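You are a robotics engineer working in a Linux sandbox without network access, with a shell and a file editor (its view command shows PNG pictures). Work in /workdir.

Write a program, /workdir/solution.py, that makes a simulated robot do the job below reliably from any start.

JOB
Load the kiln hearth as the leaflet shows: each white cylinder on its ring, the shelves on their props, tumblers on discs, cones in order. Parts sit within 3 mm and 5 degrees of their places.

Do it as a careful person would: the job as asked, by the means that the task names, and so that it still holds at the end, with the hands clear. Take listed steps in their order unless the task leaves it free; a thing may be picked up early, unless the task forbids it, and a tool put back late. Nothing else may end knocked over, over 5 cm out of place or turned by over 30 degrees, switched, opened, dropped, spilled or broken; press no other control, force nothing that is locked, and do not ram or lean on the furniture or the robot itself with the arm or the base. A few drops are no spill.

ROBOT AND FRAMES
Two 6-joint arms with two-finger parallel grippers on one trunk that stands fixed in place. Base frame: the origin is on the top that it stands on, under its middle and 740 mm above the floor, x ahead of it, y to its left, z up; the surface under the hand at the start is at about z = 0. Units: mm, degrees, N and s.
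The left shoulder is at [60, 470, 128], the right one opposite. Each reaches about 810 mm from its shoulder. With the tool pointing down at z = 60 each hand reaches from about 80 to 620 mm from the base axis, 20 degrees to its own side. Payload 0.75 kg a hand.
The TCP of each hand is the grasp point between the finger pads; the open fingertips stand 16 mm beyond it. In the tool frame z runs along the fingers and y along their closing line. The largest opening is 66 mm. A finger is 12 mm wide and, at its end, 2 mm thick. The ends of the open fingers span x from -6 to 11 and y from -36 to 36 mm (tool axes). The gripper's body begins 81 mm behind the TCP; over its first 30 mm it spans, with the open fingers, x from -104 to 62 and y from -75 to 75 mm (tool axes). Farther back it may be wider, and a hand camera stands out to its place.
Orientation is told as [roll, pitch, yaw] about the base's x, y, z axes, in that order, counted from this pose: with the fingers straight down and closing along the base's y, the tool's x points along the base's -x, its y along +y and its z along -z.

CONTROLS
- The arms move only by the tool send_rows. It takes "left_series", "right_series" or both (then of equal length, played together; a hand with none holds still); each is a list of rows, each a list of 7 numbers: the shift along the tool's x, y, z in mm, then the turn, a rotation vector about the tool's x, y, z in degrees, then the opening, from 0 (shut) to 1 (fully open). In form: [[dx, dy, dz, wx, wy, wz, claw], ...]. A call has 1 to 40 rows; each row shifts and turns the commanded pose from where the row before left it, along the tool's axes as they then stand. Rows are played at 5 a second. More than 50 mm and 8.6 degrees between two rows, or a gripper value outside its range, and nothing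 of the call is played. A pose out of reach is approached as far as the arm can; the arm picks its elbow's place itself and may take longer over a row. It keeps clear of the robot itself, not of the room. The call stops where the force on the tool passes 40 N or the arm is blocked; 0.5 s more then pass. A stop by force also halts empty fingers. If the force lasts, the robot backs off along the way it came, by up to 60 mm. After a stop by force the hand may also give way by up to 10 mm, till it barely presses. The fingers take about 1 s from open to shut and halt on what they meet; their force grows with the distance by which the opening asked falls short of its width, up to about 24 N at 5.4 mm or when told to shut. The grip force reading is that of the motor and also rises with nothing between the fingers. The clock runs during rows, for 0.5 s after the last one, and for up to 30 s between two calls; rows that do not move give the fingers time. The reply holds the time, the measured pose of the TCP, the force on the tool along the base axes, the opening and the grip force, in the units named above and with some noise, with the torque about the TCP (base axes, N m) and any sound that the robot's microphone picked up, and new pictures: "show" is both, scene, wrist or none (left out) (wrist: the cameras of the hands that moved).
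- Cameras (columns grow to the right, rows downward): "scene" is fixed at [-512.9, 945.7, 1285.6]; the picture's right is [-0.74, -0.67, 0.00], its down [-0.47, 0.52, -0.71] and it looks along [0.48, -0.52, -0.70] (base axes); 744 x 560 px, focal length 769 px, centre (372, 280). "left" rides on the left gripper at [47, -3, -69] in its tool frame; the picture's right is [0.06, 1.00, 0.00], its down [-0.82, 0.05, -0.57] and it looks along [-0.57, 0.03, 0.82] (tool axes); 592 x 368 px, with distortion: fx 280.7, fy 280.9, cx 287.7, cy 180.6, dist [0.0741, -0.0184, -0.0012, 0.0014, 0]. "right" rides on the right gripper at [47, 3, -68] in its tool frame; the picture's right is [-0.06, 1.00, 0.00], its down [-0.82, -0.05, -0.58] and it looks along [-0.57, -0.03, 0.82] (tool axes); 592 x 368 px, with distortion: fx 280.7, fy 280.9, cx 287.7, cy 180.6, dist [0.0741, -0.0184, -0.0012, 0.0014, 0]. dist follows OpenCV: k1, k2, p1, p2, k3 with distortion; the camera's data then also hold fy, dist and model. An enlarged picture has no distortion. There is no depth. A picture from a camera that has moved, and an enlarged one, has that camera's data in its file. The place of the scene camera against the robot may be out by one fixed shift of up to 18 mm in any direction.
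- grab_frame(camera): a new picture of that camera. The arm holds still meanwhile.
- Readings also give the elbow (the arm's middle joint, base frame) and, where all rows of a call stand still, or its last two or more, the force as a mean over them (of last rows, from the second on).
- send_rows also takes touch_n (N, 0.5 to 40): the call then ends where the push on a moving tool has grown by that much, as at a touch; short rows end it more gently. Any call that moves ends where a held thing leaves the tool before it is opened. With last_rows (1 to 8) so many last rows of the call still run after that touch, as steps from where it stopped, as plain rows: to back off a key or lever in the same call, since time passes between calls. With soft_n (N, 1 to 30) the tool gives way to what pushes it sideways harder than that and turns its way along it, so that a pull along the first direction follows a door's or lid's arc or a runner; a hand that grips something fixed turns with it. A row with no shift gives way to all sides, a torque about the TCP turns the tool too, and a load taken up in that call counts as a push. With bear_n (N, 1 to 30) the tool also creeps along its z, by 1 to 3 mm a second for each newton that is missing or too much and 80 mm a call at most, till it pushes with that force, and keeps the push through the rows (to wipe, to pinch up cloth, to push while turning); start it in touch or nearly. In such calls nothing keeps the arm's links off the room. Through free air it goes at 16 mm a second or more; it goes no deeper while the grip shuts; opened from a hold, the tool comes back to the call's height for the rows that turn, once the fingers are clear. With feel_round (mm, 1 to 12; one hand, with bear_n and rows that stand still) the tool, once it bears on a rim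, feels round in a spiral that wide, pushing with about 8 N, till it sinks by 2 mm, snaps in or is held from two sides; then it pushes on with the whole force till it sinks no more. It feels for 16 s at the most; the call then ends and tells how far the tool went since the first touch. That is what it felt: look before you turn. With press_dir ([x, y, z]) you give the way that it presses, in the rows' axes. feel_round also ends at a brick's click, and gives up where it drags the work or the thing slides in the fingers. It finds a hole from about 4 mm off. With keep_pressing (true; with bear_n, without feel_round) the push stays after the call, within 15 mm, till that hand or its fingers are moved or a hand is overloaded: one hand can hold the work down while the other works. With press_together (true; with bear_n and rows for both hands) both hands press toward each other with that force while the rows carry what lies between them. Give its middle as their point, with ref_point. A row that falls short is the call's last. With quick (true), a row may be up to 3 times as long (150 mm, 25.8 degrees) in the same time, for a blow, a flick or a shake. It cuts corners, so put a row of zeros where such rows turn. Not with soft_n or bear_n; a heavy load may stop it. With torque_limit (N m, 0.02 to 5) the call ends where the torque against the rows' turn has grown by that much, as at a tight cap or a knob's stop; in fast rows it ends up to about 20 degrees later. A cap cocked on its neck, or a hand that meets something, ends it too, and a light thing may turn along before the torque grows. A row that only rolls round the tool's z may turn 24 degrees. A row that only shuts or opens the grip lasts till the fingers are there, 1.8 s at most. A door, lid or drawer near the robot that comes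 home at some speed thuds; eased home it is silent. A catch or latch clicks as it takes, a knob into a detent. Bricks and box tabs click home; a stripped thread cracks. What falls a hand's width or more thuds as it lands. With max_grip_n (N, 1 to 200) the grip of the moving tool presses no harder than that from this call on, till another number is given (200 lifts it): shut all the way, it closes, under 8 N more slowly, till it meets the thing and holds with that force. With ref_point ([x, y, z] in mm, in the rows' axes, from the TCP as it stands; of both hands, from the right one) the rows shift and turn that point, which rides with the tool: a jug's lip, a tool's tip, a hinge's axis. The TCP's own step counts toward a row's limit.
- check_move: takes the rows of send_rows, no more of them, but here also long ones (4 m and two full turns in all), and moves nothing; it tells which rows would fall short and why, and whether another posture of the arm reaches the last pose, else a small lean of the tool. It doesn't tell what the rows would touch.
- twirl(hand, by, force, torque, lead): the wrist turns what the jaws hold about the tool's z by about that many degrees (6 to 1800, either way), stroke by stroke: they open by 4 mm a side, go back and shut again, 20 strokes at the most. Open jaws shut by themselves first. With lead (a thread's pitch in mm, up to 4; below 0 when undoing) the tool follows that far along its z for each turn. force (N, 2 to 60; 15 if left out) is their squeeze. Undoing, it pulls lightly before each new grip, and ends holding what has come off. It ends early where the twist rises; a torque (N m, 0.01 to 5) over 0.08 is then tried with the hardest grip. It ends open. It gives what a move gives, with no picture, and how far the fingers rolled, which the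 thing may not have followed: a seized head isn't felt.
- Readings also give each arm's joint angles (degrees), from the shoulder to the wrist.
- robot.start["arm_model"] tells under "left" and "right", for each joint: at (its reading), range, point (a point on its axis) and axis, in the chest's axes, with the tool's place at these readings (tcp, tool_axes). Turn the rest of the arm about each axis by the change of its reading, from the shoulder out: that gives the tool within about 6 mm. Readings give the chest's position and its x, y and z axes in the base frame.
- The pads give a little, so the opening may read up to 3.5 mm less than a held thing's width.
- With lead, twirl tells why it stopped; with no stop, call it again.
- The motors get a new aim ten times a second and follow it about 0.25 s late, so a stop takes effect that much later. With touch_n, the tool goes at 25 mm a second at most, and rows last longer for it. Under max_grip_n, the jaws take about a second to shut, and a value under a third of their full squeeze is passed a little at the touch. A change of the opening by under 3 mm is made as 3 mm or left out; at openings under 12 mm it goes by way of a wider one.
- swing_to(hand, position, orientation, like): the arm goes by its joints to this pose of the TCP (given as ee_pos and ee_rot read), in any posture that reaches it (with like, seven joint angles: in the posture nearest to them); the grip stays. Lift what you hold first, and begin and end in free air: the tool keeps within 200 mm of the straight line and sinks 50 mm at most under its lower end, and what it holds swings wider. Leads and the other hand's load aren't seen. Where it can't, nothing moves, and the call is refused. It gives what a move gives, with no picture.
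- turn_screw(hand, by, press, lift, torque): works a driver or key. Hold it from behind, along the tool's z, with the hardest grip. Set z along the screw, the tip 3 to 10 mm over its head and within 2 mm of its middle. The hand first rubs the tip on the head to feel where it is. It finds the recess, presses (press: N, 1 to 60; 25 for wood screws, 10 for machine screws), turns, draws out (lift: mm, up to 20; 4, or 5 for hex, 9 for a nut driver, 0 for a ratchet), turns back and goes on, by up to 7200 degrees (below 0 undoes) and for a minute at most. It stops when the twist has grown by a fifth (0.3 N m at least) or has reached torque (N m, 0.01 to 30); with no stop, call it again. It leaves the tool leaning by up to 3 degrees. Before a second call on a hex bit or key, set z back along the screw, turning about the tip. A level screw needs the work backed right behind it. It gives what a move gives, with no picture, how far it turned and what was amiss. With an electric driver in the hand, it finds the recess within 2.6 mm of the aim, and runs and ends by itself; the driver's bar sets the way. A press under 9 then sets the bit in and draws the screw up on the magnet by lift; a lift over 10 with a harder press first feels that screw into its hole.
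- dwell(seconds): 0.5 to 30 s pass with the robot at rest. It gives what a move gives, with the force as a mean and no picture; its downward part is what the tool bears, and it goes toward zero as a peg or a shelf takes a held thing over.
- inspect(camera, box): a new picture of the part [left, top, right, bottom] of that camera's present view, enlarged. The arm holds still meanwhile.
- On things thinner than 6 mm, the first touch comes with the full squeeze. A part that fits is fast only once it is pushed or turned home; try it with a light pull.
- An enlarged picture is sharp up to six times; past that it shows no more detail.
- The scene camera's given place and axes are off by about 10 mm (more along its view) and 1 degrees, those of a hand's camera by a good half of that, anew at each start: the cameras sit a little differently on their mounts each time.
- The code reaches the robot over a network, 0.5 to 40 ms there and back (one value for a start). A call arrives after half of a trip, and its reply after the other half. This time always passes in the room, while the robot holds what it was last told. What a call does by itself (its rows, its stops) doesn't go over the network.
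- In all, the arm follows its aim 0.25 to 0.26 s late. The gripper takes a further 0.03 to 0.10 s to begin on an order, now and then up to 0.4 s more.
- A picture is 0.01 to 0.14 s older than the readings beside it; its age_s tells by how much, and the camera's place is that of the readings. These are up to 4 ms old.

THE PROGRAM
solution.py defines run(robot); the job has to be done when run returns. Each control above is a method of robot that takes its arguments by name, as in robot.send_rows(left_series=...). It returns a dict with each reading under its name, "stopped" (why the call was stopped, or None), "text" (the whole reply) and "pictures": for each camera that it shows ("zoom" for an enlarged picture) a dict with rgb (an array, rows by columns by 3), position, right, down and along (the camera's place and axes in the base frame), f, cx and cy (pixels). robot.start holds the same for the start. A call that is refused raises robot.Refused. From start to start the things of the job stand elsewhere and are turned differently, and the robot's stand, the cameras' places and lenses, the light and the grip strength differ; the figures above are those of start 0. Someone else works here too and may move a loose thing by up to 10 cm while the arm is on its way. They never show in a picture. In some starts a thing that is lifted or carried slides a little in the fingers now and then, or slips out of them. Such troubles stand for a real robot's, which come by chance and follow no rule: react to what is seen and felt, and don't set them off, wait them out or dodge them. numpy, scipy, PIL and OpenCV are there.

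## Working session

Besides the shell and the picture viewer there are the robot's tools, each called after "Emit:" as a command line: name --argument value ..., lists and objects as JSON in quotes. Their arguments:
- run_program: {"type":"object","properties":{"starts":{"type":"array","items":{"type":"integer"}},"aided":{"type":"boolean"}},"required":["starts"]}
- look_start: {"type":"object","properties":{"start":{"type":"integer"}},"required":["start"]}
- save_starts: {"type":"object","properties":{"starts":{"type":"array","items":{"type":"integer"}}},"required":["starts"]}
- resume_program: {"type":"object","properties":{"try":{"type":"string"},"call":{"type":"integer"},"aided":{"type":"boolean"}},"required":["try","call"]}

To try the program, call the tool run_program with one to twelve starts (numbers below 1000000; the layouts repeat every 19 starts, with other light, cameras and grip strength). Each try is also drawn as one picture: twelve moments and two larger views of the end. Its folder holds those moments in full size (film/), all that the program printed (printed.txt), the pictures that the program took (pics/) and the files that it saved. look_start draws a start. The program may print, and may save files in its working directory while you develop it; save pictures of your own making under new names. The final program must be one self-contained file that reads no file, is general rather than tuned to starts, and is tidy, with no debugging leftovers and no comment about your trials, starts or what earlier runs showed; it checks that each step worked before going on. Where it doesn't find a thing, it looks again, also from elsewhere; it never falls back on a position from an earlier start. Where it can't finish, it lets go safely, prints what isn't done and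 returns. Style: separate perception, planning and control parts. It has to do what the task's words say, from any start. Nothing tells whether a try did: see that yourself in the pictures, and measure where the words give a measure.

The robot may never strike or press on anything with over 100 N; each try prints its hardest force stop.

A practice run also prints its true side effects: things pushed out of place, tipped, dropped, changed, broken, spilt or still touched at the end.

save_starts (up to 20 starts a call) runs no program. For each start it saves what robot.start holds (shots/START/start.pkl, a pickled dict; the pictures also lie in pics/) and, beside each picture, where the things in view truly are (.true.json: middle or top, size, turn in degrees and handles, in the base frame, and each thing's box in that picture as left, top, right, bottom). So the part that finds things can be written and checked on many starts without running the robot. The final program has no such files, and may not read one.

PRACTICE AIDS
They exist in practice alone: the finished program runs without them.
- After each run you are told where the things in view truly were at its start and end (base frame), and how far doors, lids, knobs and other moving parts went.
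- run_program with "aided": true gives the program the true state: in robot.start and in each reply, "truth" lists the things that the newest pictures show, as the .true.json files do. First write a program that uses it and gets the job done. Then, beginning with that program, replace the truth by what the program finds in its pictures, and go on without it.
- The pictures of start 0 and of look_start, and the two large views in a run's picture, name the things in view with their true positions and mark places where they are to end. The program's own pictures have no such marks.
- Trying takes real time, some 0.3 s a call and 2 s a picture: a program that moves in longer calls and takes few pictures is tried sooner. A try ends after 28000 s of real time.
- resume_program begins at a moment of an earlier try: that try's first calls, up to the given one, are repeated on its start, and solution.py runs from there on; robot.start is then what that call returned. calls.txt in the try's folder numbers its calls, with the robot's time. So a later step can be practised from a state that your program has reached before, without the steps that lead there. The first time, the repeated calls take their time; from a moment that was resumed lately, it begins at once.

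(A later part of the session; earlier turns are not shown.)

```bash
cd /workdir; cat src/g3_handling.py src/h_job.py
```

```text
# ======================================================================================================
# Control: picking and placing, guided by the cameras
# ======================================================================================================

NUDGES = np.vstack([np.zeros((2, 3)), at_height(polygon(0.8, 3), 0)])   # of the aim, on each try at a recess
IN_HAND = (1.2, 0.3, 1.2, 0.5, 1.0, 0.7)   # the spread of a held part's pose, along the tool's axes


class Handler:
    """Carries out one transfer."""

    def __init__(self, cell, transfer, slot):
        self.cell, self.world, self.transfer, self.slot = cell, cell.world, transfer, slot
        self.arm, self.thing = transfer.arm, transfer.thing
        self.camera, self.calibrated = cell.cameras[self.arm], self.arm.model
        self.witness = cell.scene            # the camera that gives a second view of the placing
        self.width, self.opening = float(transfer.grasp.widths), float(transfer.grasp.openings)
        self.origin = self.thing.pose
        self.grip = self.first_grip = None   # the tool's pose in the frame of the part, while that is held
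        self.mishap = None                   # where the tool was when trouble came

    @property
    def others(self):
        return self.world.bodies(self.thing)

    def lose(self, thing, why):
        self.world.forget(thing)
        raise Lost(f"the {thing.kind.name} {why}", thing.position)

    def check_surroundings(self, spot):
        """Make sure that the loose parts round a spot are still where they were."""
        near = [other for other in self.world.loose
                if other is not self.thing and np.linalg.norm(other.position - spot) < 200]
        if near:
            points = np.vstack([other.corners for other in near])
            views = [self.camera.view(points, 1.1), self.cell.scene.view(points, 1.1)]
            for other in near:
                if not still_there(views, other, self.world.bodies(other)):
                    self.lose(other, "is no longer where it was")

    def sight_resting(self, views, reach):
        """Measure the part; as the level that it rests on is known, an error of height is the arm's."""
        arm, thing = self.arm, self.thing
        fit = fit_resting(views, thing, self.others, reach)
        found = part(thing.kind, fit.shift @ thing.pose)
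        log(f"   sight {twist_between(thing.pose, found.pose)} sup {fit.support:.2f} ev {fit.evidence:.0f}"); snap("sight", views, [found], self.others)  # dev
        if fit.support < 0.4 and fit.expected > 25:
            self.lose(thing, "is not where it should be")
        thing.pose = seated(found)
        if np.linalg.norm(turn_vector(fit.shift[:3, :3])) > 30 and thing.kind.turns:
            raise Trouble(f"the {thing.kind.name} is turned otherwise than it seemed")
        arm.model = arm.model.moved(make_pose(position=thing.position - found.position))

    def close_up(self, padding=1.4):
        return [self.camera.view(self.thing.corners, padding)]

    def approach(self):
        """Bring the open fingers round the part; returns the grasp in the part's frame."""
        arm, thing, cell = self.arm, self.thing, self.cell
        grip = inverse(thing.pose) @ self.transfer.tool
        cell.make_way(arm)
        arm.asked_opening = self.opening
        cell.go(arm, arm.model.joints(lookout(arm.model, self.transfer.tool, self.opening, cell.obstacles(arm))))
        self.sight_resting(self.close_up(1.8), 8.0)
        self.check_surroundings(thing.position)
        if Relief(self.others).hand_room((thing.pose @ grip)[None], self.opening)[0] < 0.6 * TIGHTEST:
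            raise Trouble(f"there is no room for that grasp on the {thing.kind.name}")
        up = way_out(thing.pose @ grip)
        arm.glide(shifted(thing.pose @ grip, HOVER * up), 20.0)
        self.sight_resting(self.close_up(), 4.0)
        arm.settle(shifted(thing.pose @ grip, HOVER * up), 1.2)
        arm.glide(shifted(thing.pose @ grip, 4 * up), 10.0)
        self.sight_resting(self.close_up(), 3.0)
        arm.settle(shifted(thing.pose @ grip, 4 * up), 0.9)
        arm.glide(thing.pose @ grip, 3.0, free=False)
        log("   at grasp", twist_between(thing.pose @ grip, arm.tool))  # dev
        return grip

    def grasp(self):
        """Shut the fingers on the part, and measure where that has left it."""
        arm, thing, grip = self.arm, self.thing, self.approach()
        arm.set_fingers(0, self.transfer.grasp.forces)
        log(f"   gap {arm.opening:.1f} of {self.width:.1f}", twist_between(thing.pose @ grip, arm.tool))  # dev
        if not arm.holding or not -4.5 < arm.opening - self.width < (4.0 if thing.kind in CONES else 1.5):
            raise Trouble(f"the fingers did not close squarely on the {thing.kind.name}")
        across, closing = arm.tool[:3, :2].T
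        centring = closing * (closing @ twist_between(thing.pose @ grip, arm.tool)[:3])
        righting = motion(np.append(centring, across * self.transfer.skew), transform(arm.tool, PADS))
        centred = Body(thing.shape, righting @ thing.pose)
        views = self.close_up()
        fit = register(views, [centred], centred.position, (0.7, 0.7, 0.3, 0.5, 0.5, 1.5), 1.5, self.others)
        log(f"   closed {twist_between(np.eye(4), inverse(arm.tool) @ fit.shift @ arm.tool, 9 * Z)} sup {fit.support:.2f} ev {fit.evidence:.0f}"); snap("closed", views, [Body(thing.shape, fit.shift @ centred.pose)], self.others)  # dev
        self.origin = thing.pose = fit.shift @ centred.pose
        self.grip = self.first_grip = inverse(thing.pose) @ arm.tool

    def slide(self, goal):
        self.move_part(shifted(self.thing.pose, (goal[:3, 3] - self.thing.position) * [1, 1, 0]), 6.0, free=False)
        self.let_go(goal)
        self.sight_resting(self.close_up(1.8), 8.0)

    def raise_part(self):
        self.move_part(shifted(self.thing.pose, HOVER * Z), 9.0)
        self.arm.model = self.calibrated
        self.sight_held(self.close_up())

    def track(self):
        self.thing.pose = self.arm.tool @ inverse(self.grip)

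    def move_part(self, pose, stride, within=None, free=True):
        """Take the held part in a straight line to a pose, and settle it there if a tolerance is given."""
        try:
            self.arm.glide(pose @ self.grip, stride, free)
            if within:
                self.arm.settle(pose @ self.grip, within)
        finally:
            self.track()

    def sight_held(self, views):
        arm, thing = self.arm, self.thing
        if not arm.holding:
            raise Trouble(f"the {thing.kind.name} slipped out")
        self.track()
        fit = fit_held(views, thing, arm.tool, self.first_grip, self.others)
        snap("held", views, [Body(thing.shape, fit.shift @ thing.pose)], self.others)  # dev
        self.adopt(fit)
        return fit

    def adopt(self, fit):
        """Take over a fit of the held part, if the pictures bear it out."""
        if fit.support > 0.4:
            self.thing.pose = fit.shift @ self.thing.pose
            self.grip = inverse(self.thing.pose) @ self.arm.tool

    def look_over_load(self):
        """Views of the part from the hand and from afar, lined up with the load; and the arm's error's covariance."""
        arm, world, pivot = self.arm, self.world, transform(self.arm.tool, PADS)
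        load, others = world.load, world.bodies(*world.load)
        near = [*self.close_up(), self.camera.view(np.vstack([body.corners for body in load]), 1.0)]
        place = part(self.thing.kind, world.target(self.slot))
        afar = [self.witness.view(np.vstack([self.thing.corners, place.corners]), 1.2)]
        fit = line_up(near, load, pivot, self.camera.DRIFT, 2.5, others)
        arm.model = arm.model.moved(inverse(fit.shift))
        check = line_up(afar, load, pivot, self.witness.DRIFT, 2.5, others)
        log(f"   drift {twist_between(np.eye(4), fit.shift, pivot)} sup {fit.support:.2f} ev {fit.evidence:.0f} scene {twist_between(np.eye(4), check.shift, pivot)[:3]} {check.support:.2f}/{check.evidence:.0f}"); snap("drift", [near[1], *afar], load, others)  # dev
        if max(fit.support, check.support) < 0.3 and fit.expected > 100:
            raise Shifted("the hearth is no longer where it was")
        if self.slot.depth and self.slot.bases:   # a socket leaves so little play that its plaque is measured each time
            plaque = world.loaded[self.slot.bases[0]]
            found = register(near, [plaque], plaque.position, (1, 1, 0.1, 0.05, 0.05, 1), 3.0, world.bodies(plaque))
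            log(f"   plaque {twist_between(np.eye(4), found.shift, plaque.position)} {found.support:.2f}/{found.evidence:.0f}")  # dev
            if found.support > 0.5:
                plaque.pose = found.shift @ plaque.pose
                line_up(afar, [plaque], pivot, (0.4, 0.4, 0.4, 0.02, 0.02, 0.02), 1.0, world.bodies(plaque))
        for view in (near[0], *afar):
            blank_edges(view, load, others)
        return near[:1], afar, doubt(fit, self.camera.DRIFT)

    def sight_over_load(self):
        """Measure the held part against the load: with the hand's camera, and then what that leaves open from afar."""
        near, afar, spread = self.look_over_load()
        spread = spread + doubt(self.sight_held(near), tool_spread(self.arm.tool, IN_HAND))
        fit = register(afar, [self.thing], transform(self.arm.tool, PADS), spread, 2.5, self.others, play=0.3)
        log(f"   afar {twist_between(np.eye(4), fit.shift, fit.pivot)} {fit.support:.2f}/{fit.evidence:.0f}")  # dev
        self.adopt(fit)

    def bring_above(self, goals):
        """Carry the part over the best of the goals; returns that goal and the height from which to let go."""
        arm, thing, relief = self.arm, self.thing, Relief(self.others)
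        for _ in range(4):
            goal, drop = plan_placing(arm, thing, self.width, goals, relief)
            above = shifted(goal, HOVER * Z)
            if np.linalg.norm(twist_between(thing.pose, above)) < 10:
                return goal, drop
            self.cell.make_way(arm)
            self.cell.go(arm, arm.model.joints(above @ self.grip), thing)
            self.sight_held(self.close_up())
        raise Trouble(f"the {thing.kind.name} keeps moving in the fingers")

    def lower(self, pose, depth):
        """Bring the part down to a pose: without pressing on a level, and into a recess while it goes on sinking."""
        def height():
            return self.thing.position[2] - pose[2, 3]

        if not depth:
            self.move_part(shifted(pose, 0.007 * self.thing.shape.bounds[1] * Z), 3.0, free=False)
        before = np.inf
        while depth and 1.2 < height() < before - 0.7:
            before = height()
            self.move_part(shifted(pose, max(before - 4.5, -2.0) * Z), 3.0, free=False)

    def has_arrived(self, pose, depth, slack):
        """Whether the held part is near enough to a pose to be let go."""
        across, height, angle = map(np.linalg.norm, np.split(twist_between(pose, self.thing.pose), [2, 3]))
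        if depth:
            return angle < 3 * slack and across < 2 * slack and height < 0.4 * depth
        return angle < 3 * slack and across < slack and height < 3 * slack

    def set_down(self, pose, depth, slack):
        """Settle the part just over a pose and lower it; again, but for a socket, if friction has led it astray."""
        for growth in (1.0,) if depth == SOCKET_DEPTH else (1.0, 1.15, 1.3):
            self.move_part(shifted(pose, (depth + 2.8) * Z), 5.0, 0.6 * slack)
            above = twist_between(pose, self.thing.pose)  # dev
            if self.thing.position[2] - pose[2, 3] > depth + 5.3:   # something is in the way
                log("   in the way", above)  # dev
                break
            self.lower(pose, depth)
            log("   lowered", above[:3], twist_between(pose, self.thing.pose), self.arm.force)  # dev
            if self.has_arrived(pose, depth, growth * slack):
                break

    def aim(self, goal, final):
        """Measure the held part; returns the goal, brought up to date."""
        if not final:
            self.sight_held(self.close_up())
            return goal
        self.sight_over_load()
        return nearest_symmetry(self.thing.kind, self.world.target(self.slot), goal)

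    def place(self, goals, final):
        """Set the part down at one of the goals, let go once it is seen there, and see where it has come to rest."""
        depth, slack = (self.slot.depth, 0.9) if final else (0.0, 2.0)
        for attempt, nudge in enumerate(NUDGES):
            goal, drop = self.bring_above(goals)
            if not final:
                self.check_surroundings(goal[:3, 3])
            elif depth == SOCKET_DEPTH:
                self.witness = self.cell.post_watch(self.arm, self.thing, goal)
                log("   witness", self.witness.name)  # dev
            for height in (12, 5) if depth == SOCKET_DEPTH else (12,):
                self.move_part(shifted(self.aim(goal, final), (drop + depth + height) * Z), 10.0)
            goal = self.aim(goal, final)
            self.set_down(shifted(goal, drop * Z + nudge * (depth > 0)), depth, slack)
            goal = self.aim(goal, final)
            log("   at goal", twist_between(shifted(goal, drop * Z), self.thing.pose))  # dev
            if self.has_arrived(shifted(goal, drop * Z), depth, slack * (1.9 + 0.3 * attempt)):
                return self.release(goal, final)
            self.lift()
        raise Trouble(f"the {self.thing.kind.name} does not go into its place")

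    def straighten(self, goal):
        """Set a part right where it lies, with its riders in it."""
        self.set_down(self.aim(goal, True), 0.0, 0.7)
        self.release(goal, True)

    def release(self, goal, final):
        self.let_go(goal)
        self.sight_resting(sum(self.look_over_load()[:2], []) if final else self.close_up(), 5.0)

    def lift(self):
        self.arm.back_off(HOVER * Z)
        self.track()

    def let_go(self, goal):
        self.arm.set_fingers(self.opening)
        self.thing.pose, self.grip = goal, None
        self.arm.back_off(HOVER * way_out(self.arm.tool))

    def put_aside(self):
        """Get rid of the held part: on a free spot, or where it was taken, or else on whatever lies under it."""
        thing, relief, table = self.thing, Relief(self.others), self.world.table
        self.lift()
        for downs in ([-Z], thing.kind.rests[1:2], None):
            goals = relay_poses(thing.kind, relief, table, thing.position, downs) if downs else self.origin[None]
            try:
                return self.place(goals, False)
            except Trouble as trouble:
                log("   put aside:", trouble)  # dev
                if self.grip is None:
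                    raise
                if not self.arm.holding:
                    return self.recover()
        with contextlib.suppress(Trouble):
            self.arm.back_off(Z * (relief.height(thing.corners) - thing.corners[:, 2]).max())
        self.track()
        self.let_go(thing.pose)
        self.lose(thing, "had to be let go")

    def recover(self):
        """After trouble, leave the hand empty and clear of the part."""
        arm = self.arm
        if self.grip is not None and arm.holding and not self.world.riders(self.thing):
            return self.put_aside()
        if arm.holding:
            arm.set_fingers(self.opening)
        if self.grip is not None:
            self.track()
        arm.back_off(HOVER * way_out(arm.tool))
        if self.grip is not None:
            self.lose(self.thing, "slipped out")

    def run(self):
        try:
            self.grasp()
            if self.transfer.grasp.forces == GENTLE:
                return self.slide(self.transfer.goal)
            if self.world.riders(self.thing):
                return self.straighten(self.transfer.goal)
            self.raise_part()
            self.place(self.transfer.goal[None], self.transfer.final)
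        except Trouble as trouble:
            log("TROUBLE", trouble)  # dev
            self.mishap = self.arm.tool[:3, 3]
            self.recover()
            raise
        finally:
            self.arm.model = self.calibrated
            self.cell.make_way(self.arm)


# ======================================================================================================
# The job
# ======================================================================================================

class Job:
    """Loads the leaflet's places in their order, and checks each."""

    MOST_STEPS = 18   # for any one place

    def __init__(self, robot):
        self.cell = Cell(robot)
        self.world = self.cell.world
        self.surveyor = Surveyor(self.cell)
        self.planner = Planner(self.world, self.cell.arms)
        self.steps, self.placings = Counter(), Counter()

    @property
    def open_slots(self):
        return [slot for slot in PLAN if slot not in self.world.loaded]

    def prepare(self):
        self.surveyor.calibrate()
        self.surveyor.survey()
        self.surveyor.search_everywhere(2)

    def choose(self, slot):
        """The next transfer for a slot. While there is none, the parts for it are looked at anew."""
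        world = self.world
        for _ in range(5):
            if not any(thing.kind is slot.kind for thing in world.loose):
                self.surveyor.search_everywhere(2)
            transfer = self.planner.next_transfer(slot)
            if transfer:
                return transfer
            log("NOTE no transfer")  # dev
            world.trim_clutter(5.0)
            for thing in [thing for thing in world.loose if thing.kind is slot.kind]:
                world.forget(thing)
                self.surveyor.search(thing.position)
        raise Trouble(f"no {slot.kind.name} was found that the hands can take")

    def limit(self, slot):
        """The share of the tolerance that a part may use: the more often it was placed, the more."""
        return min(0.58 + 0.08 * self.placings[slot], 0.93)

    def review(self):
        """Look the load over; a part that others hold in place is only taken up again if it is beyond the tolerance."""
        free = [slot for slot, thing in self.world.loaded.items()
                if not slot.depth and self.planner.topmost(thing) is thing]
        self.surveyor.review({slot: self.limit(slot) + 0.06 if slot in free else 1.0 for slot in PLAN})

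    def advance(self, slot):
        """Count a part that is seen at a slot as loaded, or else make one transfer towards that."""
        self.steps[slot] += 1
        if self.steps[slot] > self.MOST_STEPS:
            raise Trouble(f"the {slot.name} could not be brought to its place")
        for thing in self.world.loose:
            if thing.kind is slot.kind and self.world.error(slot, thing) < self.limit(slot):
                return self.world.count_loaded(slot, thing)
        checkpoint(self)  # dev
        transfer = self.choose(slot)
        log(f"{slot.name}: {transfer.thing.kind.name} at {transfer.thing.position} by {transfer.arm.hand} tilt {angle_between(transfer.tool[:3, 2], -Z):.0f} skew {transfer.skew} cost {transfer.cost:.1f} final {transfer.final} to {transfer.goal[:3, 3]}")  # dev
        self.world.unload(transfer.thing)
        handler = Handler(self.cell, transfer, slot)
        try:
            handler.run()
            self.placings[slot] += transfer.final
            if transfer.final: log(f"RESULT {slot.name} {3 * self.world.error(slot, transfer.thing):.1f} mm {misplacement(transfer.thing, self.world.target(slot))[1]:.1f} deg")  # dev
        except Trouble as trouble:
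            self.take_stock(transfer, trouble)
            if np.linalg.norm((handler.mishap - self.world.hearth.position)[:2]) < 220:
                self.review()

    def take_stock(self, transfer, trouble):
        """After a transfer has failed, find what has moved and note what to shun."""
        if isinstance(trouble, Shifted):
            self.surveyor.follow_hearth()
        else:
            self.planner.failures.append((transfer, 0.4 if isinstance(trouble, Lost) else 1.0))
        if isinstance(trouble, Lost):
            log("LOST", trouble)  # dev
            self.surveyor.search(trouble.near)

    def work(self):
        """Load everything; each layer is looked over before the next covers it, and all of them at the end."""
        for cover in (SHELF, DISC, YELLOW, None):
            stage = list(itertools.takewhile(lambda slot: slot.kind is not cover, PLAN))
            while self.open_slots and self.open_slots[0] in stage:
                self.advance(self.open_slots[0])
                if not self.open_slots or self.open_slots[0] not in stage:
                    self.review()

    def withdraw(self):
        for arm in self.cell.arms:
            self.cell.park(arm)


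def run(robot):
    job = Job(robot)
    try:
        job.prepare()
        job.work()
    except (Trouble, robot.Refused) as trouble:
        print(f"Stopped: {trouble}.")
    job.withdraw()
    names = [slot.name for slot in job.open_slots]
    print(f"Not loaded: {', '.join(names)}." if names else "The hearth is loaded as the leaflet shows.")
```

```bash
cd /workdir; cat src/e2_grasps.py src/e3_transfers.py
```

```text
# ======================================================================================================
# Planning: grasps, and the room that they need
# ======================================================================================================

class Relief:
    """A map of heights that tells quickly how much room there is for a hand coming from above."""

    CELL, ORIGIN, SIZE = 1.5, np.array([-150.0, -960.0]), np.array([700, 1280])
    MARGINS = np.array([0, 1.5, 3, 6, 12])
    UPWARD = 0.4   # a gap above a surface counts as 1 / UPWARD times as wide as one beside it

    def __init__(self, bodies):
        self.heights = np.zeros(self.SIZE, np.float32)
        for body in [*bodies, *GUARDS]:
            for solid in body.shape.solids:
                self.draw(solid, body.pose)
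        kernels = [cv2.getStructuringElement(cv2.MORPH_ELLIPSE, (2 * round(margin / self.CELL) + 1,) * 2)
                   for margin in self.MARGINS]
        self.layers = np.array([cv2.dilate(self.heights, kernel).ravel() + np.float32(self.UPWARD * margin)
                                for kernel, margin in zip(kernels, self.MARGINS)])
        self.spikes = np.vstack([np.zeros((0, 3)), *(transform(body.pose, SPIKES[body.shape])
                                                     for body in bodies if body.shape in SPIKES)])

    def cells(self, points):
        return np.clip(((points[..., :2] - self.ORIGIN) / self.CELL + 0.5).astype(np.int32), 0, self.SIZE - 1)

    def draw(self, solid, pose):
        cells = self.cells(transform(pose, solid.corners))
        (x0, y0), (x1, y1) = cells.min(0), cells.max(0) + 1
        xs, ys = (np.arange(a, b, dtype=np.float32) * self.CELL + origin
                  for a, b, origin in zip((x0, y0), (x1, y1), self.ORIGIN))
        top, bottom = np.full((2, len(xs), len(ys)), [[[2000]], [[-2000]]], np.float32)
        for nx, ny, nz, offset in solid.planes @ inverse(pose):
            level = -(nx * xs[:, None] + ny * ys + offset - 0.3 * np.hypot(nx, ny)) / (nz if abs(nz) > 1e-4 else 1e-4)
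            top, bottom = (np.minimum(top, level), bottom) if nz > -1e-4 else (top, np.maximum(bottom, level))
        patch = self.heights[x0:x1, y0:y1]
        patch[...] = np.maximum(patch, np.where(top >= bottom, top, 0))

    def height(self, points):
        return self.heights[tuple(np.moveaxis(self.cells(points), -1, 0))]

    def room(self, poses, points):
        """For each pose, the margin that the points (one set, or one for each pose) keep from the relief."""
        rooms = np.zeros(len(poses))
        for first in range(0, len(poses), 400):
            rows = slice(first, first + 400)
            placed = transform_each(poses[rows], points if points.ndim == 2 else points[rows])
            cells = self.cells(placed) @ [self.SIZE[1], 1]
            gaps = np.array([(placed[..., 2] - layer[cells]).min(1) for layer in self.layers])
            shares = np.clip(gaps[:-1] / np.maximum(gaps[:-1] - gaps[1:], 1e-6), 0, 1)
            rooms[rows] = np.diff(self.MARGINS) @ shares
        return rooms

    def hand_room(self, tools, opening):
        """The margin of the open hand. Thin parts could slip between its points, so theirs are tested against it."""
        rooms = self.room(tools, hand_points([opening])[0])
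        offsets = self.spikes - tools[:, None, :3, 3]
        tool, spike = np.nonzero((dot(offsets, offsets) < 200 ** 2) & (rooms[:, None] > 0))
        points = np.einsum("kji,kj->ki", tools[tool, :3, :3], offsets[tool, spike])
        beside = np.column_stack([points[:, 0], np.abs(points[:, 1]) - opening / 2, points[:, 2]])
        for shape, growths, own in ((FINGER, FINGER_GROWTHS, beside), (PALM, PALM_GROWTHS, points)):
            for solid, growth in zip(shape.solids, growths):
                np.minimum.at(rooms, tool, solid.distance(own) - growth)
        return rooms

    def free_spots(self, table, radius, near, count):
        """Level spots on the table or on its boards, well spread: roomy ones that are not far from some points."""
        steps = cv2.morphologyEx(self.heights, cv2.MORPH_GRADIENT, np.ones((3, 3), np.uint8)) > 1.0
        level, low = (cv2.distanceTransform((~mask).astype(np.uint8), cv2.DIST_L2, 5) * self.CELL
                      for mask in (steps, self.heights > SLAT_TOP + 1))
        spots = level_grid((340, 0), 260, 640, 10.0)
        cells = tuple(self.cells(spots).T)
        spots[:, 2] = self.heights[cells]
        rooms = np.where((level[cells] > radius + 6) & (low[cells] > radius + 14), np.minimum(low[cells], 90), 0)
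        rooms[table.distance(spots * [1, 1, 0] - 15 * Z) > -14] = 0
        rooms[np.min([np.linalg.norm(spots - shoulder(side), axis=1) for side in SIDES.values()], axis=0) > 600] = 0
        rooms /= 1 + np.linalg.norm(spots[:, None] - near, axis=2).mean(1) / 500
        return spots[[column for _, column in best_ratings(rooms[None], spots, count, 60)]]


def spread_points(shape, spacings, growths):
    """Points on a shape's solids, each solid with its own spacing and grown by its own margin."""
    points = []
    for solid, spacing, growth in zip(shape.solids, spacings, growths):
        _, first = np.unique(np.floor(solid.surface / spacing), axis=0, return_index=True)
        own = np.vstack([solid.corners, solid.surface[first]])
        points.append(own + growth * unit(own - solid.centre))
    return np.vstack(points)


FINGER_GROWTHS, PALM_GROWTHS = (0, 1, 3), (7, 5, 7, 7)
FINGER_POINTS = spread_points(FINGER, (5, 10, 20), FINGER_GROWTHS)
PALM_POINTS = spread_points(PALM, (20, 16, 20, 40), PALM_GROWTHS)
SPIKES = {kind.shape: spread_points(kind.shape, (14, 14, 14), (0, 0, 0)) for kind in (TILE, *CONES)}
LINK_POINTS = {index: spread_points(LINKS[index], (60, 60), (12, 12)) for index in (2, 3, 4)}
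FINGER_GAP = 5.0       # between each finger and the part on the way down to it
HOVER = 55.0           # how far above a grasp or a place the hand stops to look
STEEPEST = 58.0        # the tool's largest angle from pointing down
TIGHTEST = 1.0         # the least room between the hand and other things
RELAY_COST = 5.0
SKEWS = (0, 7, -7, 14, -14)
FIRM, GENTLE = 200.0, 4.5   # limits of the grip force in N, for lifting a part and for sliding it


def hand_points(openings):
    fingers = FINGER_POINTS + np.asarray(openings)[:, None, None] / 2 * Y
    palms = np.broadcast_to(PALM_POINTS, (len(fingers), *PALM_POINTS.shape))
    return np.concatenate([fingers, fingers * [1, -1, 1], palms], axis=1)


@dataclass
class Grasps:
    """Poses of the tool in a part's frame, with the width held, the spot touched, a cost and a force for each."""
    tools: np.ndarray
    widths: np.ndarray
    contacts: np.ndarray
    costs: np.ndarray
    forces: np.ndarray

    def __getitem__(self, index):
        return Grasps(*(column[index] for column in vars(self).values()))

    @property
    def openings(self):
        return np.minimum(self.widths + 2 * FINGER_GAP, WIDEST)

    def skewed(self, angle):
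        """The same grasps with the tool leaning along its closing line; the part rights itself between the pads."""
        lifts = np.maximum(self.openings / 2 * np.sin(np.radians(abs(angle))) - 2.5, 0)
        lifted = shifted(self.tools, -lifts[:, None] * self.tools[:, :3, 2])
        return replace(self, tools=lifted @ motion(np.array([0, 0, 0, angle, 0, 0]), PADS))


def grasp_fan(contact, closing, width, cost=0.0, depth=7.0, floor=None, step=10):
    """Grasps that close along one line, coming from all round it; the fingertips stay above a floor, if given."""
    for angle in range(0, 360, step):
        approach = turn(closing * angle) @ -Z
        rotation = np.column_stack([cross(closing, approach), closing, approach])
        tool = make_pose(rotation, contact - rotation @ [1.5, 0, FINGERTIP - depth])
        if floor is not None and approach[2] < 0:
            tool[2, 3] += max(0.0, floor - transform(tool, FINGER.solids[0].corners)[:, 2].min())
        if floor is None or approach[2] < -0.5:
            yield tool, width, contact, cost, FIRM


def cone_fans():
    """Across a face and the opposite edge.

    A lying cone's faces slope too much to lift it by; a gentle grip on them can only slide it. It is lifted from end
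    to end or, where it overhangs a step, by the two edges of the face that it lies on.
    """
    def radius(z):
        return np.interp(z, (-30, 30), CONE_RADII)

    def from_lying(z, closing, width, floor, force):
        return [(inverse(lying) @ tool, width, z * Z, 6.0, force)
                for tool, *_ in grasp_fan(transform(lying, z * Z) * [1, 1, 0], closing, width, depth=0.0, floor=floor)]

    lying, fans = YELLOW.resting(YELLOW.rests[1], 0, 0, 0, 0), []
    for side in (1, -1):
        fans += [grasp_fan(np.array([radius(z) / 4, 0, z]), side * X, 1.5 * radius(z), cost)
                 for z, cost in ((6, 0), (16, 1), (-2, 2.5))]
        fans += [grasp_fan(np.array([-radius(z) / 2, 0, z]), side * Y, 3 ** 0.5 * radius(z), cost, depth=4.5)
                 for z, cost in ((9, 5), (15, 6), (2, 6.5))]
        fans += [from_lying(0, side * X, 60.0, 1.3, FIRM),
                 from_lying(-8, side * Y, 3 ** 0.5 * radius(-8) - 2, 1.8, GENTLE)]
    return fans


def grasps_of(kind):
    width, length, height = np.ptp(kind.shape.corners, axis=0)
    if kind is DISC:
        fans = [grasp_fan(-1.5 * Z, Y, width, depth=3.0, floor=-2.4)]
    elif kind is SHELF:
        fans = [grasp_fan(y * Y, X, width, cost + abs(y) / 6, depth, floor, 5)
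                for depth, floor, cost in ((8.0, -9.0, 0.0), (3.0, -3.4, 3.0)) for y in (0, 12, -12)]
    elif kind is PLAQUE:
        fans = [grasp_fan(y * Y, side * X, width, abs(y) / 12, depth=5.0) for y in (0, 15, -15) for side in (1, -1)]
        fans += [grasp_fan(Z, side * X, width, 0.2, depth=3.0, floor=-4.0) for side in (1, -1)]
    elif kind is PROP:
        fans = [grasp_fan(z * Z, axis, size, cost + extra) for z, cost in ((24, 0.0), (30, 0.8), (12, 0.5), (0, 1.0))
                for axis, size, extra in ((Y, length, 0.0), (X, width, 0.5))]
    elif kind is TILE:
        fans = [grasp_fan(z * Z, axis, size, cost + extra) for z, cost in ((5, 0.0), (11, 0.7), (-9, 1.5))
                for axis, size, extra in ((X, 7.0, 0.0), (Y, length, 2.0))]
    elif kind in CONES:
        fans = cone_fans()
    else:
        fans = [grasp_fan(z * Z, Y, width, cost)
                for z, cost in ((height / 2 - 13, 0.0), (height / 2 - 7, 0.8), (0, 0.8), (13 - height / 2, 1.5))]
    grasps = Grasps(*(np.array(column, float) for column in zip(*itertools.chain(*fans))))
    backs = hand_points(grasps.widths)[:, hand_points([0])[0, :, 2] < -45]
    return grasps[Body(kind.shape, np.eye(4)).distance(transform_each(grasps.tools, backs)).min(1) > 3]


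GRASPS = {kind: grasps_of(kind) for kind in KINDS}


def leeway(joints):
    """The joints' room; that of a nearly straight elbow counts for less, as it yields little reach."""
    return np.fmin(joint_room(joints), 0.4 * (joints[:, 2] - USABLE_JOINTS[0, 2]))


def station_costs(model, kind, poses, grasps, relief, start=None):
    """The cost of each grasp (columns) on the part at each pose (rows), and its best tool pose among the symmetries."""
    turned = poses[:, None] @ kind.symmetries
    approaches = turned[..., 2, :3] @ grasps.tools[:, :3, 2].T
    slopes = np.degrees(np.arcsin(np.clip(np.abs(turned[..., 2, :3] @ grasps.tools[:, :3, 1].T), 0, 1)))
    station, symmetry, grasp = np.nonzero((approaches < -np.cos(np.radians(STEEPEST))) & (slopes < 32))
    tools = turned[station, symmetry] @ grasps.tools[grasp]
    joints = model.rough_joints(tools)
    reach = np.minimum(leeway(joints), leeway(model.rough_joints(shifted(tools, HOVER * Z))))
    station, symmetry, grasp, tools, joints, reach = (
        column[reach > 1.5] for column in (station, symmetry, grasp, tools, joints, reach))
    levers = np.einsum("kij,kj->ki", turned[station, symmetry, :3, :3], grasps.contacts[grasp] - kind.mass_centre)
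    costs = ((angle_between(tools[:, :3, 2], -Z) / 32) ** 2 + (slopes[station, symmetry, grasp] / 12) ** 2
             + (angle_between(tools[:, :3, :3] @ model.mount[:3, 2], -Z) / 62) ** 4 + (7 / reach) ** 2
             + dot(levers[:, :2], levers[:, :2]) / 16 ** 2 + (np.minimum(levers[:, 2], 0) / 10) ** 2)
    if start is not None:
        costs += travel(start, joints) / 250
    rooms = np.zeros(len(costs))
    for opening in np.unique(grasps.openings[grasp]):
        same = grasps.openings[grasp] == opening
        rooms[same] = relief.hand_room(tools[same], opening)
    roomy = rooms > TIGHTEST
    frames = model.frames(joints[roomy])
    for index, points in LINK_POINTS.items():
        rooms[roomy] = np.minimum(rooms[roomy], relief.room(frames[:, index], points))
    costs += np.where(rooms > TIGHTEST, (5.5 / np.maximum(rooms, TIGHTEST)) ** 2, np.inf)
    least = np.full((len(poses), len(grasps.costs)), np.inf)
    best = np.zeros((*least.shape, 4, 4))
    order = np.argsort(-costs)
    least[station[order], grasp[order]], best[station[order], grasp[order]] = costs[order], tools[order]
    return least, best


# ======================================================================================================
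# Planning: the transfers that take a part to its place
# ======================================================================================================

@dataclass
class Transfer:
    """One hand takes a part with one grasp and sets it down at a goal; the cost includes what must follow."""
    thing: Part
    arm: object
    grasp: Grasps
    tool: np.ndarray
    skew: float
    goal: np.ndarray
    final: bool
    cost: float


def way_out(tool):
    """The direction nearest to up in which open fingers slide off a part."""
    return unit(Z - tool[:3, 1] * tool[2, 1])


def lookout(model, tool, opening, obstacles):
    """A pose back from a grasp, from which the hand's camera sees the part and the way down to it is free."""
    hover = shifted(tool, HOVER * way_out(tool))
    for distance, share in itertools.product((110, 80, 140, 55), (0, 0.35, 0.7, 1)):
        pose = shifted(tool, distance * unit((1 - share) * way_out(tool) - share * tool[:3, 2]))
        _, row, depth = transform(inverse(pose @ model.mount), transform(tool, 20 * Z))
        joints = model.joints(straight_line(pose, hover, 15.0))
        if abs(row) < 0.5 * depth and joint_room(joints).min() > 1:
            gaps = arm_clearance(model, joints, opening, obstacles, limit=16)
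            if gaps.min() >= gaps[-1] - 1:
                return pose
    return hover


def relay_poses(kind, relief, table, near, downs):
    """Poses in which a part can be set down on free spots."""
    poses = []
    for down in downs:
        rest = kind.resting(down, 0, 0, 0, 0)
        radius = np.linalg.norm(transform(rest, kind.shape.corners)[:, :2], axis=1).max()
        poses += [kind.resting(down, *spot, yaw) for spot in relief.free_spots(table, radius, near, 16 // len(downs))
                  for yaw in kind.yaws(down, 30)]
    return np.array(poses).reshape(-1, 4, 4)


def overhanging_poses(kind, relief, world):
    """Poses in which a cone lies on a board with its thin half over the edge."""
    lying = kind.resting(kind.rests[1], 0, 0, BOARD_TOP, 0)
    outwards = turn(Z * -np.degrees(np.arctan2(lying[1, 2], lying[0, 2])))
    poses, corners = [], at_height(rectangle(*BOARD_SIZE), 0)
    for board, (start, end) in itertools.product(world.boards, zip(corners, np.roll(corners, -1, 0))):
        axes = np.column_stack([cross(unit(end - start), Z), unit(end - start), Z])
        poses += [board.pose @ make_pose(axes @ outwards, spot) @ lying for spot in along(start, end, 28.0)]
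    poses = np.array(poses)
    return poses[(relief.room(shifted(poses, 5 * Z), kind.shape.solids[0].surface) > 11)
                 & (world.table.distance(poses[:, :3, 3] * [1, 1, 0] - 15 * Z) < -14)]


def pick_costs(arm, thing, relief):
    """For each grasp on a part: its cost, the tool's pose and its skew, which is tried if nothing else is easy."""
    grasps, options = GRASPS[thing.kind], []
    for skew in SKEWS:
        costs, tools = station_costs(arm.model, thing.kind, thing.pose[None], grasps.skewed(skew), relief, arm.joints)
        options.append((costs[0] + 0.9 * abs(skew), tools[0], np.full(len(grasps.costs), skew)))
        if options[0][0].min() < 15 or thing.kind in (DISC, SHELF):
            break
    columns = [np.array(column) for column in zip(*options)]
    return [column[columns[0].argmin(0), np.arange(len(grasps.costs))] for column in columns]


def plan_placing(arm, thing, width, goals, relief):
    """The best of the goals for a part as it lies in the fingers, turned as suits the hand.

    Also returns from how high the part has to be let go, if the fingertips would touch down before it.
    """
    grip = inverse(thing.pose) @ arm.tool
    grasp = Grasps(grip[None], np.array([width]), transform(grip, PADS)[None], np.zeros(1), np.array([FIRM]))
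    for drop in (0.0, 1.5, 3.0, 4.5):
        costs, tools = station_costs(arm.model, thing.kind, shifted(goals, drop * Z), grasp, relief, arm.joints)
        if costs.min(initial=np.inf) < np.inf:
            return shifted(tools[costs.argmin(), 0] @ inverse(grip), -drop * Z), drop
    raise Trouble(f"the {thing.kind.name} can't be set down as it is held")


class Planner:
    """Chooses the next transfer, and shuns those that have failed."""

    def __init__(self, world, arms):
        self.world, self.arms = world, arms
        self.failures = []   # transfers, each with how much it counts against its grasp

    def penalties(self, kind):
        """For each arm and grasp, a cost that grows ever faster with the failures of grasps like it."""
        grasps = GRASPS[kind]
        counts = np.zeros((len(self.arms), len(grasps.costs)))
        for failed, weight in self.failures:
            if failed.thing.kind is kind:
                angles = angle_between(grasps.tools[:, :3, 2], failed.grasp.tools[:3, 2])
                alike = np.exp(-(angles / 15) ** 2) * (np.abs(grasps.widths - failed.grasp.widths) < 1)
                counts += weight * np.outer([1.0 if arm is failed.arm else 0.4 for arm in self.arms], alike)
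        return 2 * counts + 3 * counts ** 2

    def transfer(self, thing, target, ignored=()):
        """The first transfer of the best way that brings a part to the target; with none, to any free spot.

        A way is one transfer, or leads over one or two free spots where the part is taken anew.
        """
        kind, grasps, relief = thing.kind, GRASPS[thing.kind], Relief(self.world.bodies(thing, *ignored))
        everything = np.tile(grasps.forces == FIRM, (len(self.arms), 1))
        handling = np.where(everything, grasps.costs + self.penalties(kind), np.inf)

        def costs_at(poses, wanted):
            costs = np.full((len(poses), *wanted.shape), np.inf)
            for index, arm in enumerate(self.arms):
                costs[:, index, wanted[index]] = station_costs(arm.model, kind, poses, grasps[wanted[index]], relief)[0]
            return costs

        def cheapest(totals, goals, final):
            goal, arm, grasp = np.unravel_index(totals.argmin(), totals.shape)
            return Transfer(thing, self.arms[arm], grasps[grasp], tools[arm, grasp], skews[arm, grasp],
                            goals[goal], final, totals.min())

        picks, tools, skews = map(np.array, zip(*(pick_costs(arm, thing, relief) for arm in self.arms)))
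        picks, ends = picks + handling, [thing.pose] if target is None else [thing.pose, target]
        places = np.full(picks.shape, np.inf) if target is None else costs_at(target[None], everything)[0]
        best = cheapest((picks + places)[None], [target], True)
        least = picks.min() + (0 if target is None else (places + handling).min() + RELAY_COST)
        for downs in ([-Z], kind.rests[:2]):
            if least == np.inf or best.cost < least + (1.5 if len(downs) == 1 else 15):
                break
            relays = relay_poses(kind, relief, self.world.table, np.array(ends)[:, :3, 3], downs)
            if kind in CONES and len(downs) > 1:
                relays = np.vstack([relays, overhanging_poses(kind, relief, self.world)])
            if len(relays):
                wanted = (picks < picks.min() + 8) | (places < places.min() + 5) if len(downs) == 1 else everything
                stations = costs_at(relays, wanted)
                onward = np.linalg.norm(relays[:, None, :3, 3] - np.array(ends)[:, :3, 3], axis=2).sum(1) / 500
                if target is not None:
                    last = (stations + places + handling).min((1, 2)) + RELAY_COST
                    arrivals = (stations + last[:, None, None]).min(0)
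                    onward += np.minimum(last, (stations + arrivals + handling).min((1, 2)) + RELAY_COST)
                relayed = cheapest(picks + stations + onward[:, None, None], relays, False)
                best = relayed if relayed.cost < best.cost else best
        return best

    def slide(self, thing):
        """The transfer that slides a part along its level to where it is easiest to lift; None if there is none."""
        kind, grasps, relief = thing.kind, GRASPS[thing.kind], Relief(self.world.bodies(thing))
        gentle, points = grasps.forces == GENTLE, thing.shape.solids[0].surface
        shifts = np.arange(15, 95, 15)[:, None, None] * at_height(polygon(1, 16), 0)
        poses = np.array([shifted(thing.pose, shift) for shift in shifts.reshape(-1, 3)])
        level = relief.height(poses[:, :3, 3]) == relief.height(thing.position)
        free = level & (relief.room(shifted(poses, 3 * Z), points) > 3)
        lifts = np.min([station_costs(arm.model, kind, poses, grasps[~gentle], relief)[0].min(1)
                        for arm in self.arms], axis=0)
        plans = []
        for arm, penalties in zip(self.arms, self.penalties(kind)):
            picks, tools, skews = pick_costs(arm, thing, relief)
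            on_way = np.where(free[:, None] & gentle, station_costs(arm.model, kind, poses, grasps, relief)[0], np.inf)
            worst = np.maximum.accumulate(on_way.reshape(len(shifts), -1)).reshape(on_way.shape)
            totals = picks + penalties + worst + (lifts + np.linalg.norm(shifts, axis=2).ravel() / 30)[:, None]
            goal, grasp = np.unravel_index(totals.argmin(), totals.shape)
            plans.append(Transfer(thing, arm, grasps[grasp], tools[grasp], skews[grasp],
                                  poses[goal], False, totals.min()))
        return min((plan for plan in plans if plan.cost < np.inf), key=lambda plan: plan.cost, default=None)

    def with_clearing(self, transfer, target, kept=()):
        """The transfer, or one that takes a neighbour out of its way if that is worth it."""
        thing = transfer.thing
        spots = np.array([thing.position] if target is None else [thing.position, target[:3, 3]])
        gaps = {other: other.distance(spots).min() - thing.shape.bounds[1]
                for other in self.world.loose if other is not thing and other not in kept}
        near = sorted((other for other in gaps if gaps[other] < 70), key=gaps.get)
        if transfer.cost < 12 or not near or self.transfer(thing, target, near).cost + 9 >= transfer.cost:
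            return transfer
        costs = {other: self.transfer(thing, target, [other]).cost for other in near[:4]}
        for other in sorted(costs, key=costs.get):
            clearing = self.transfer(other, None)
            if not kept:
                clearing = self.with_clearing(clearing, None, [thing])
            if clearing.cost < np.inf and (transfer.cost == np.inf or clearing.cost + costs[other] < transfer.cost):
                return clearing
        return transfer

    def topmost(self, thing):
        """The part itself or, if others lie over it, the one of them that has to go first."""
        lifted = [part(thing.kind, shifted(thing.pose, height * Z)) for height in (8, 25, 50)]
        over = [other for other in self.world.parts if other.position[2] > thing.position[2] + 2
                and other not in self.world.riders(thing) and any(overlap(body, other, 2.5) for body in lifted)]
        return self.topmost(max(over, key=lambda other: other.position[2])) if over else thing

    def options(self, slot):
        """Parts, each with the pose that it has to be taken to (None: out of the way), to get on with a slot."""
        place = part(slot.kind, self.world.target(slot))
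        lifted = part(slot.kind, shifted(place.pose, 2 * Z))
        there = [thing for thing in self.world.loose if overlap(lifted, thing, -3.0)]
        if self.topmost(place) not in [place, *there]:
            return [(self.topmost(place), None)]
        strangers = [thing for thing in there if thing.kind is not slot.kind or len(there) > 1]
        things = strangers or there or [thing for thing in self.world.loose if thing.kind is slot.kind]
        return [(top, place.pose if top is thing and not strangers else None)
                for thing in things for top in [self.topmost(thing)]]

    def next_transfer(self, slot):
        """The transfer that brings a slot nearer to being loaded; None if there is none."""
        plans = [(self.transfer(thing, target), target) for thing, target in self.options(slot)]
        for transfer, target in sorted(plans, key=lambda plan: plan[0].cost + 10 * (plan[1] is None)):
            transfer = self.with_clearing(transfer, target)
            if transfer.cost < np.inf:
                return transfer
        return next(filter(None, (self.slide(transfer.thing) for transfer, _ in plans)), None)
```

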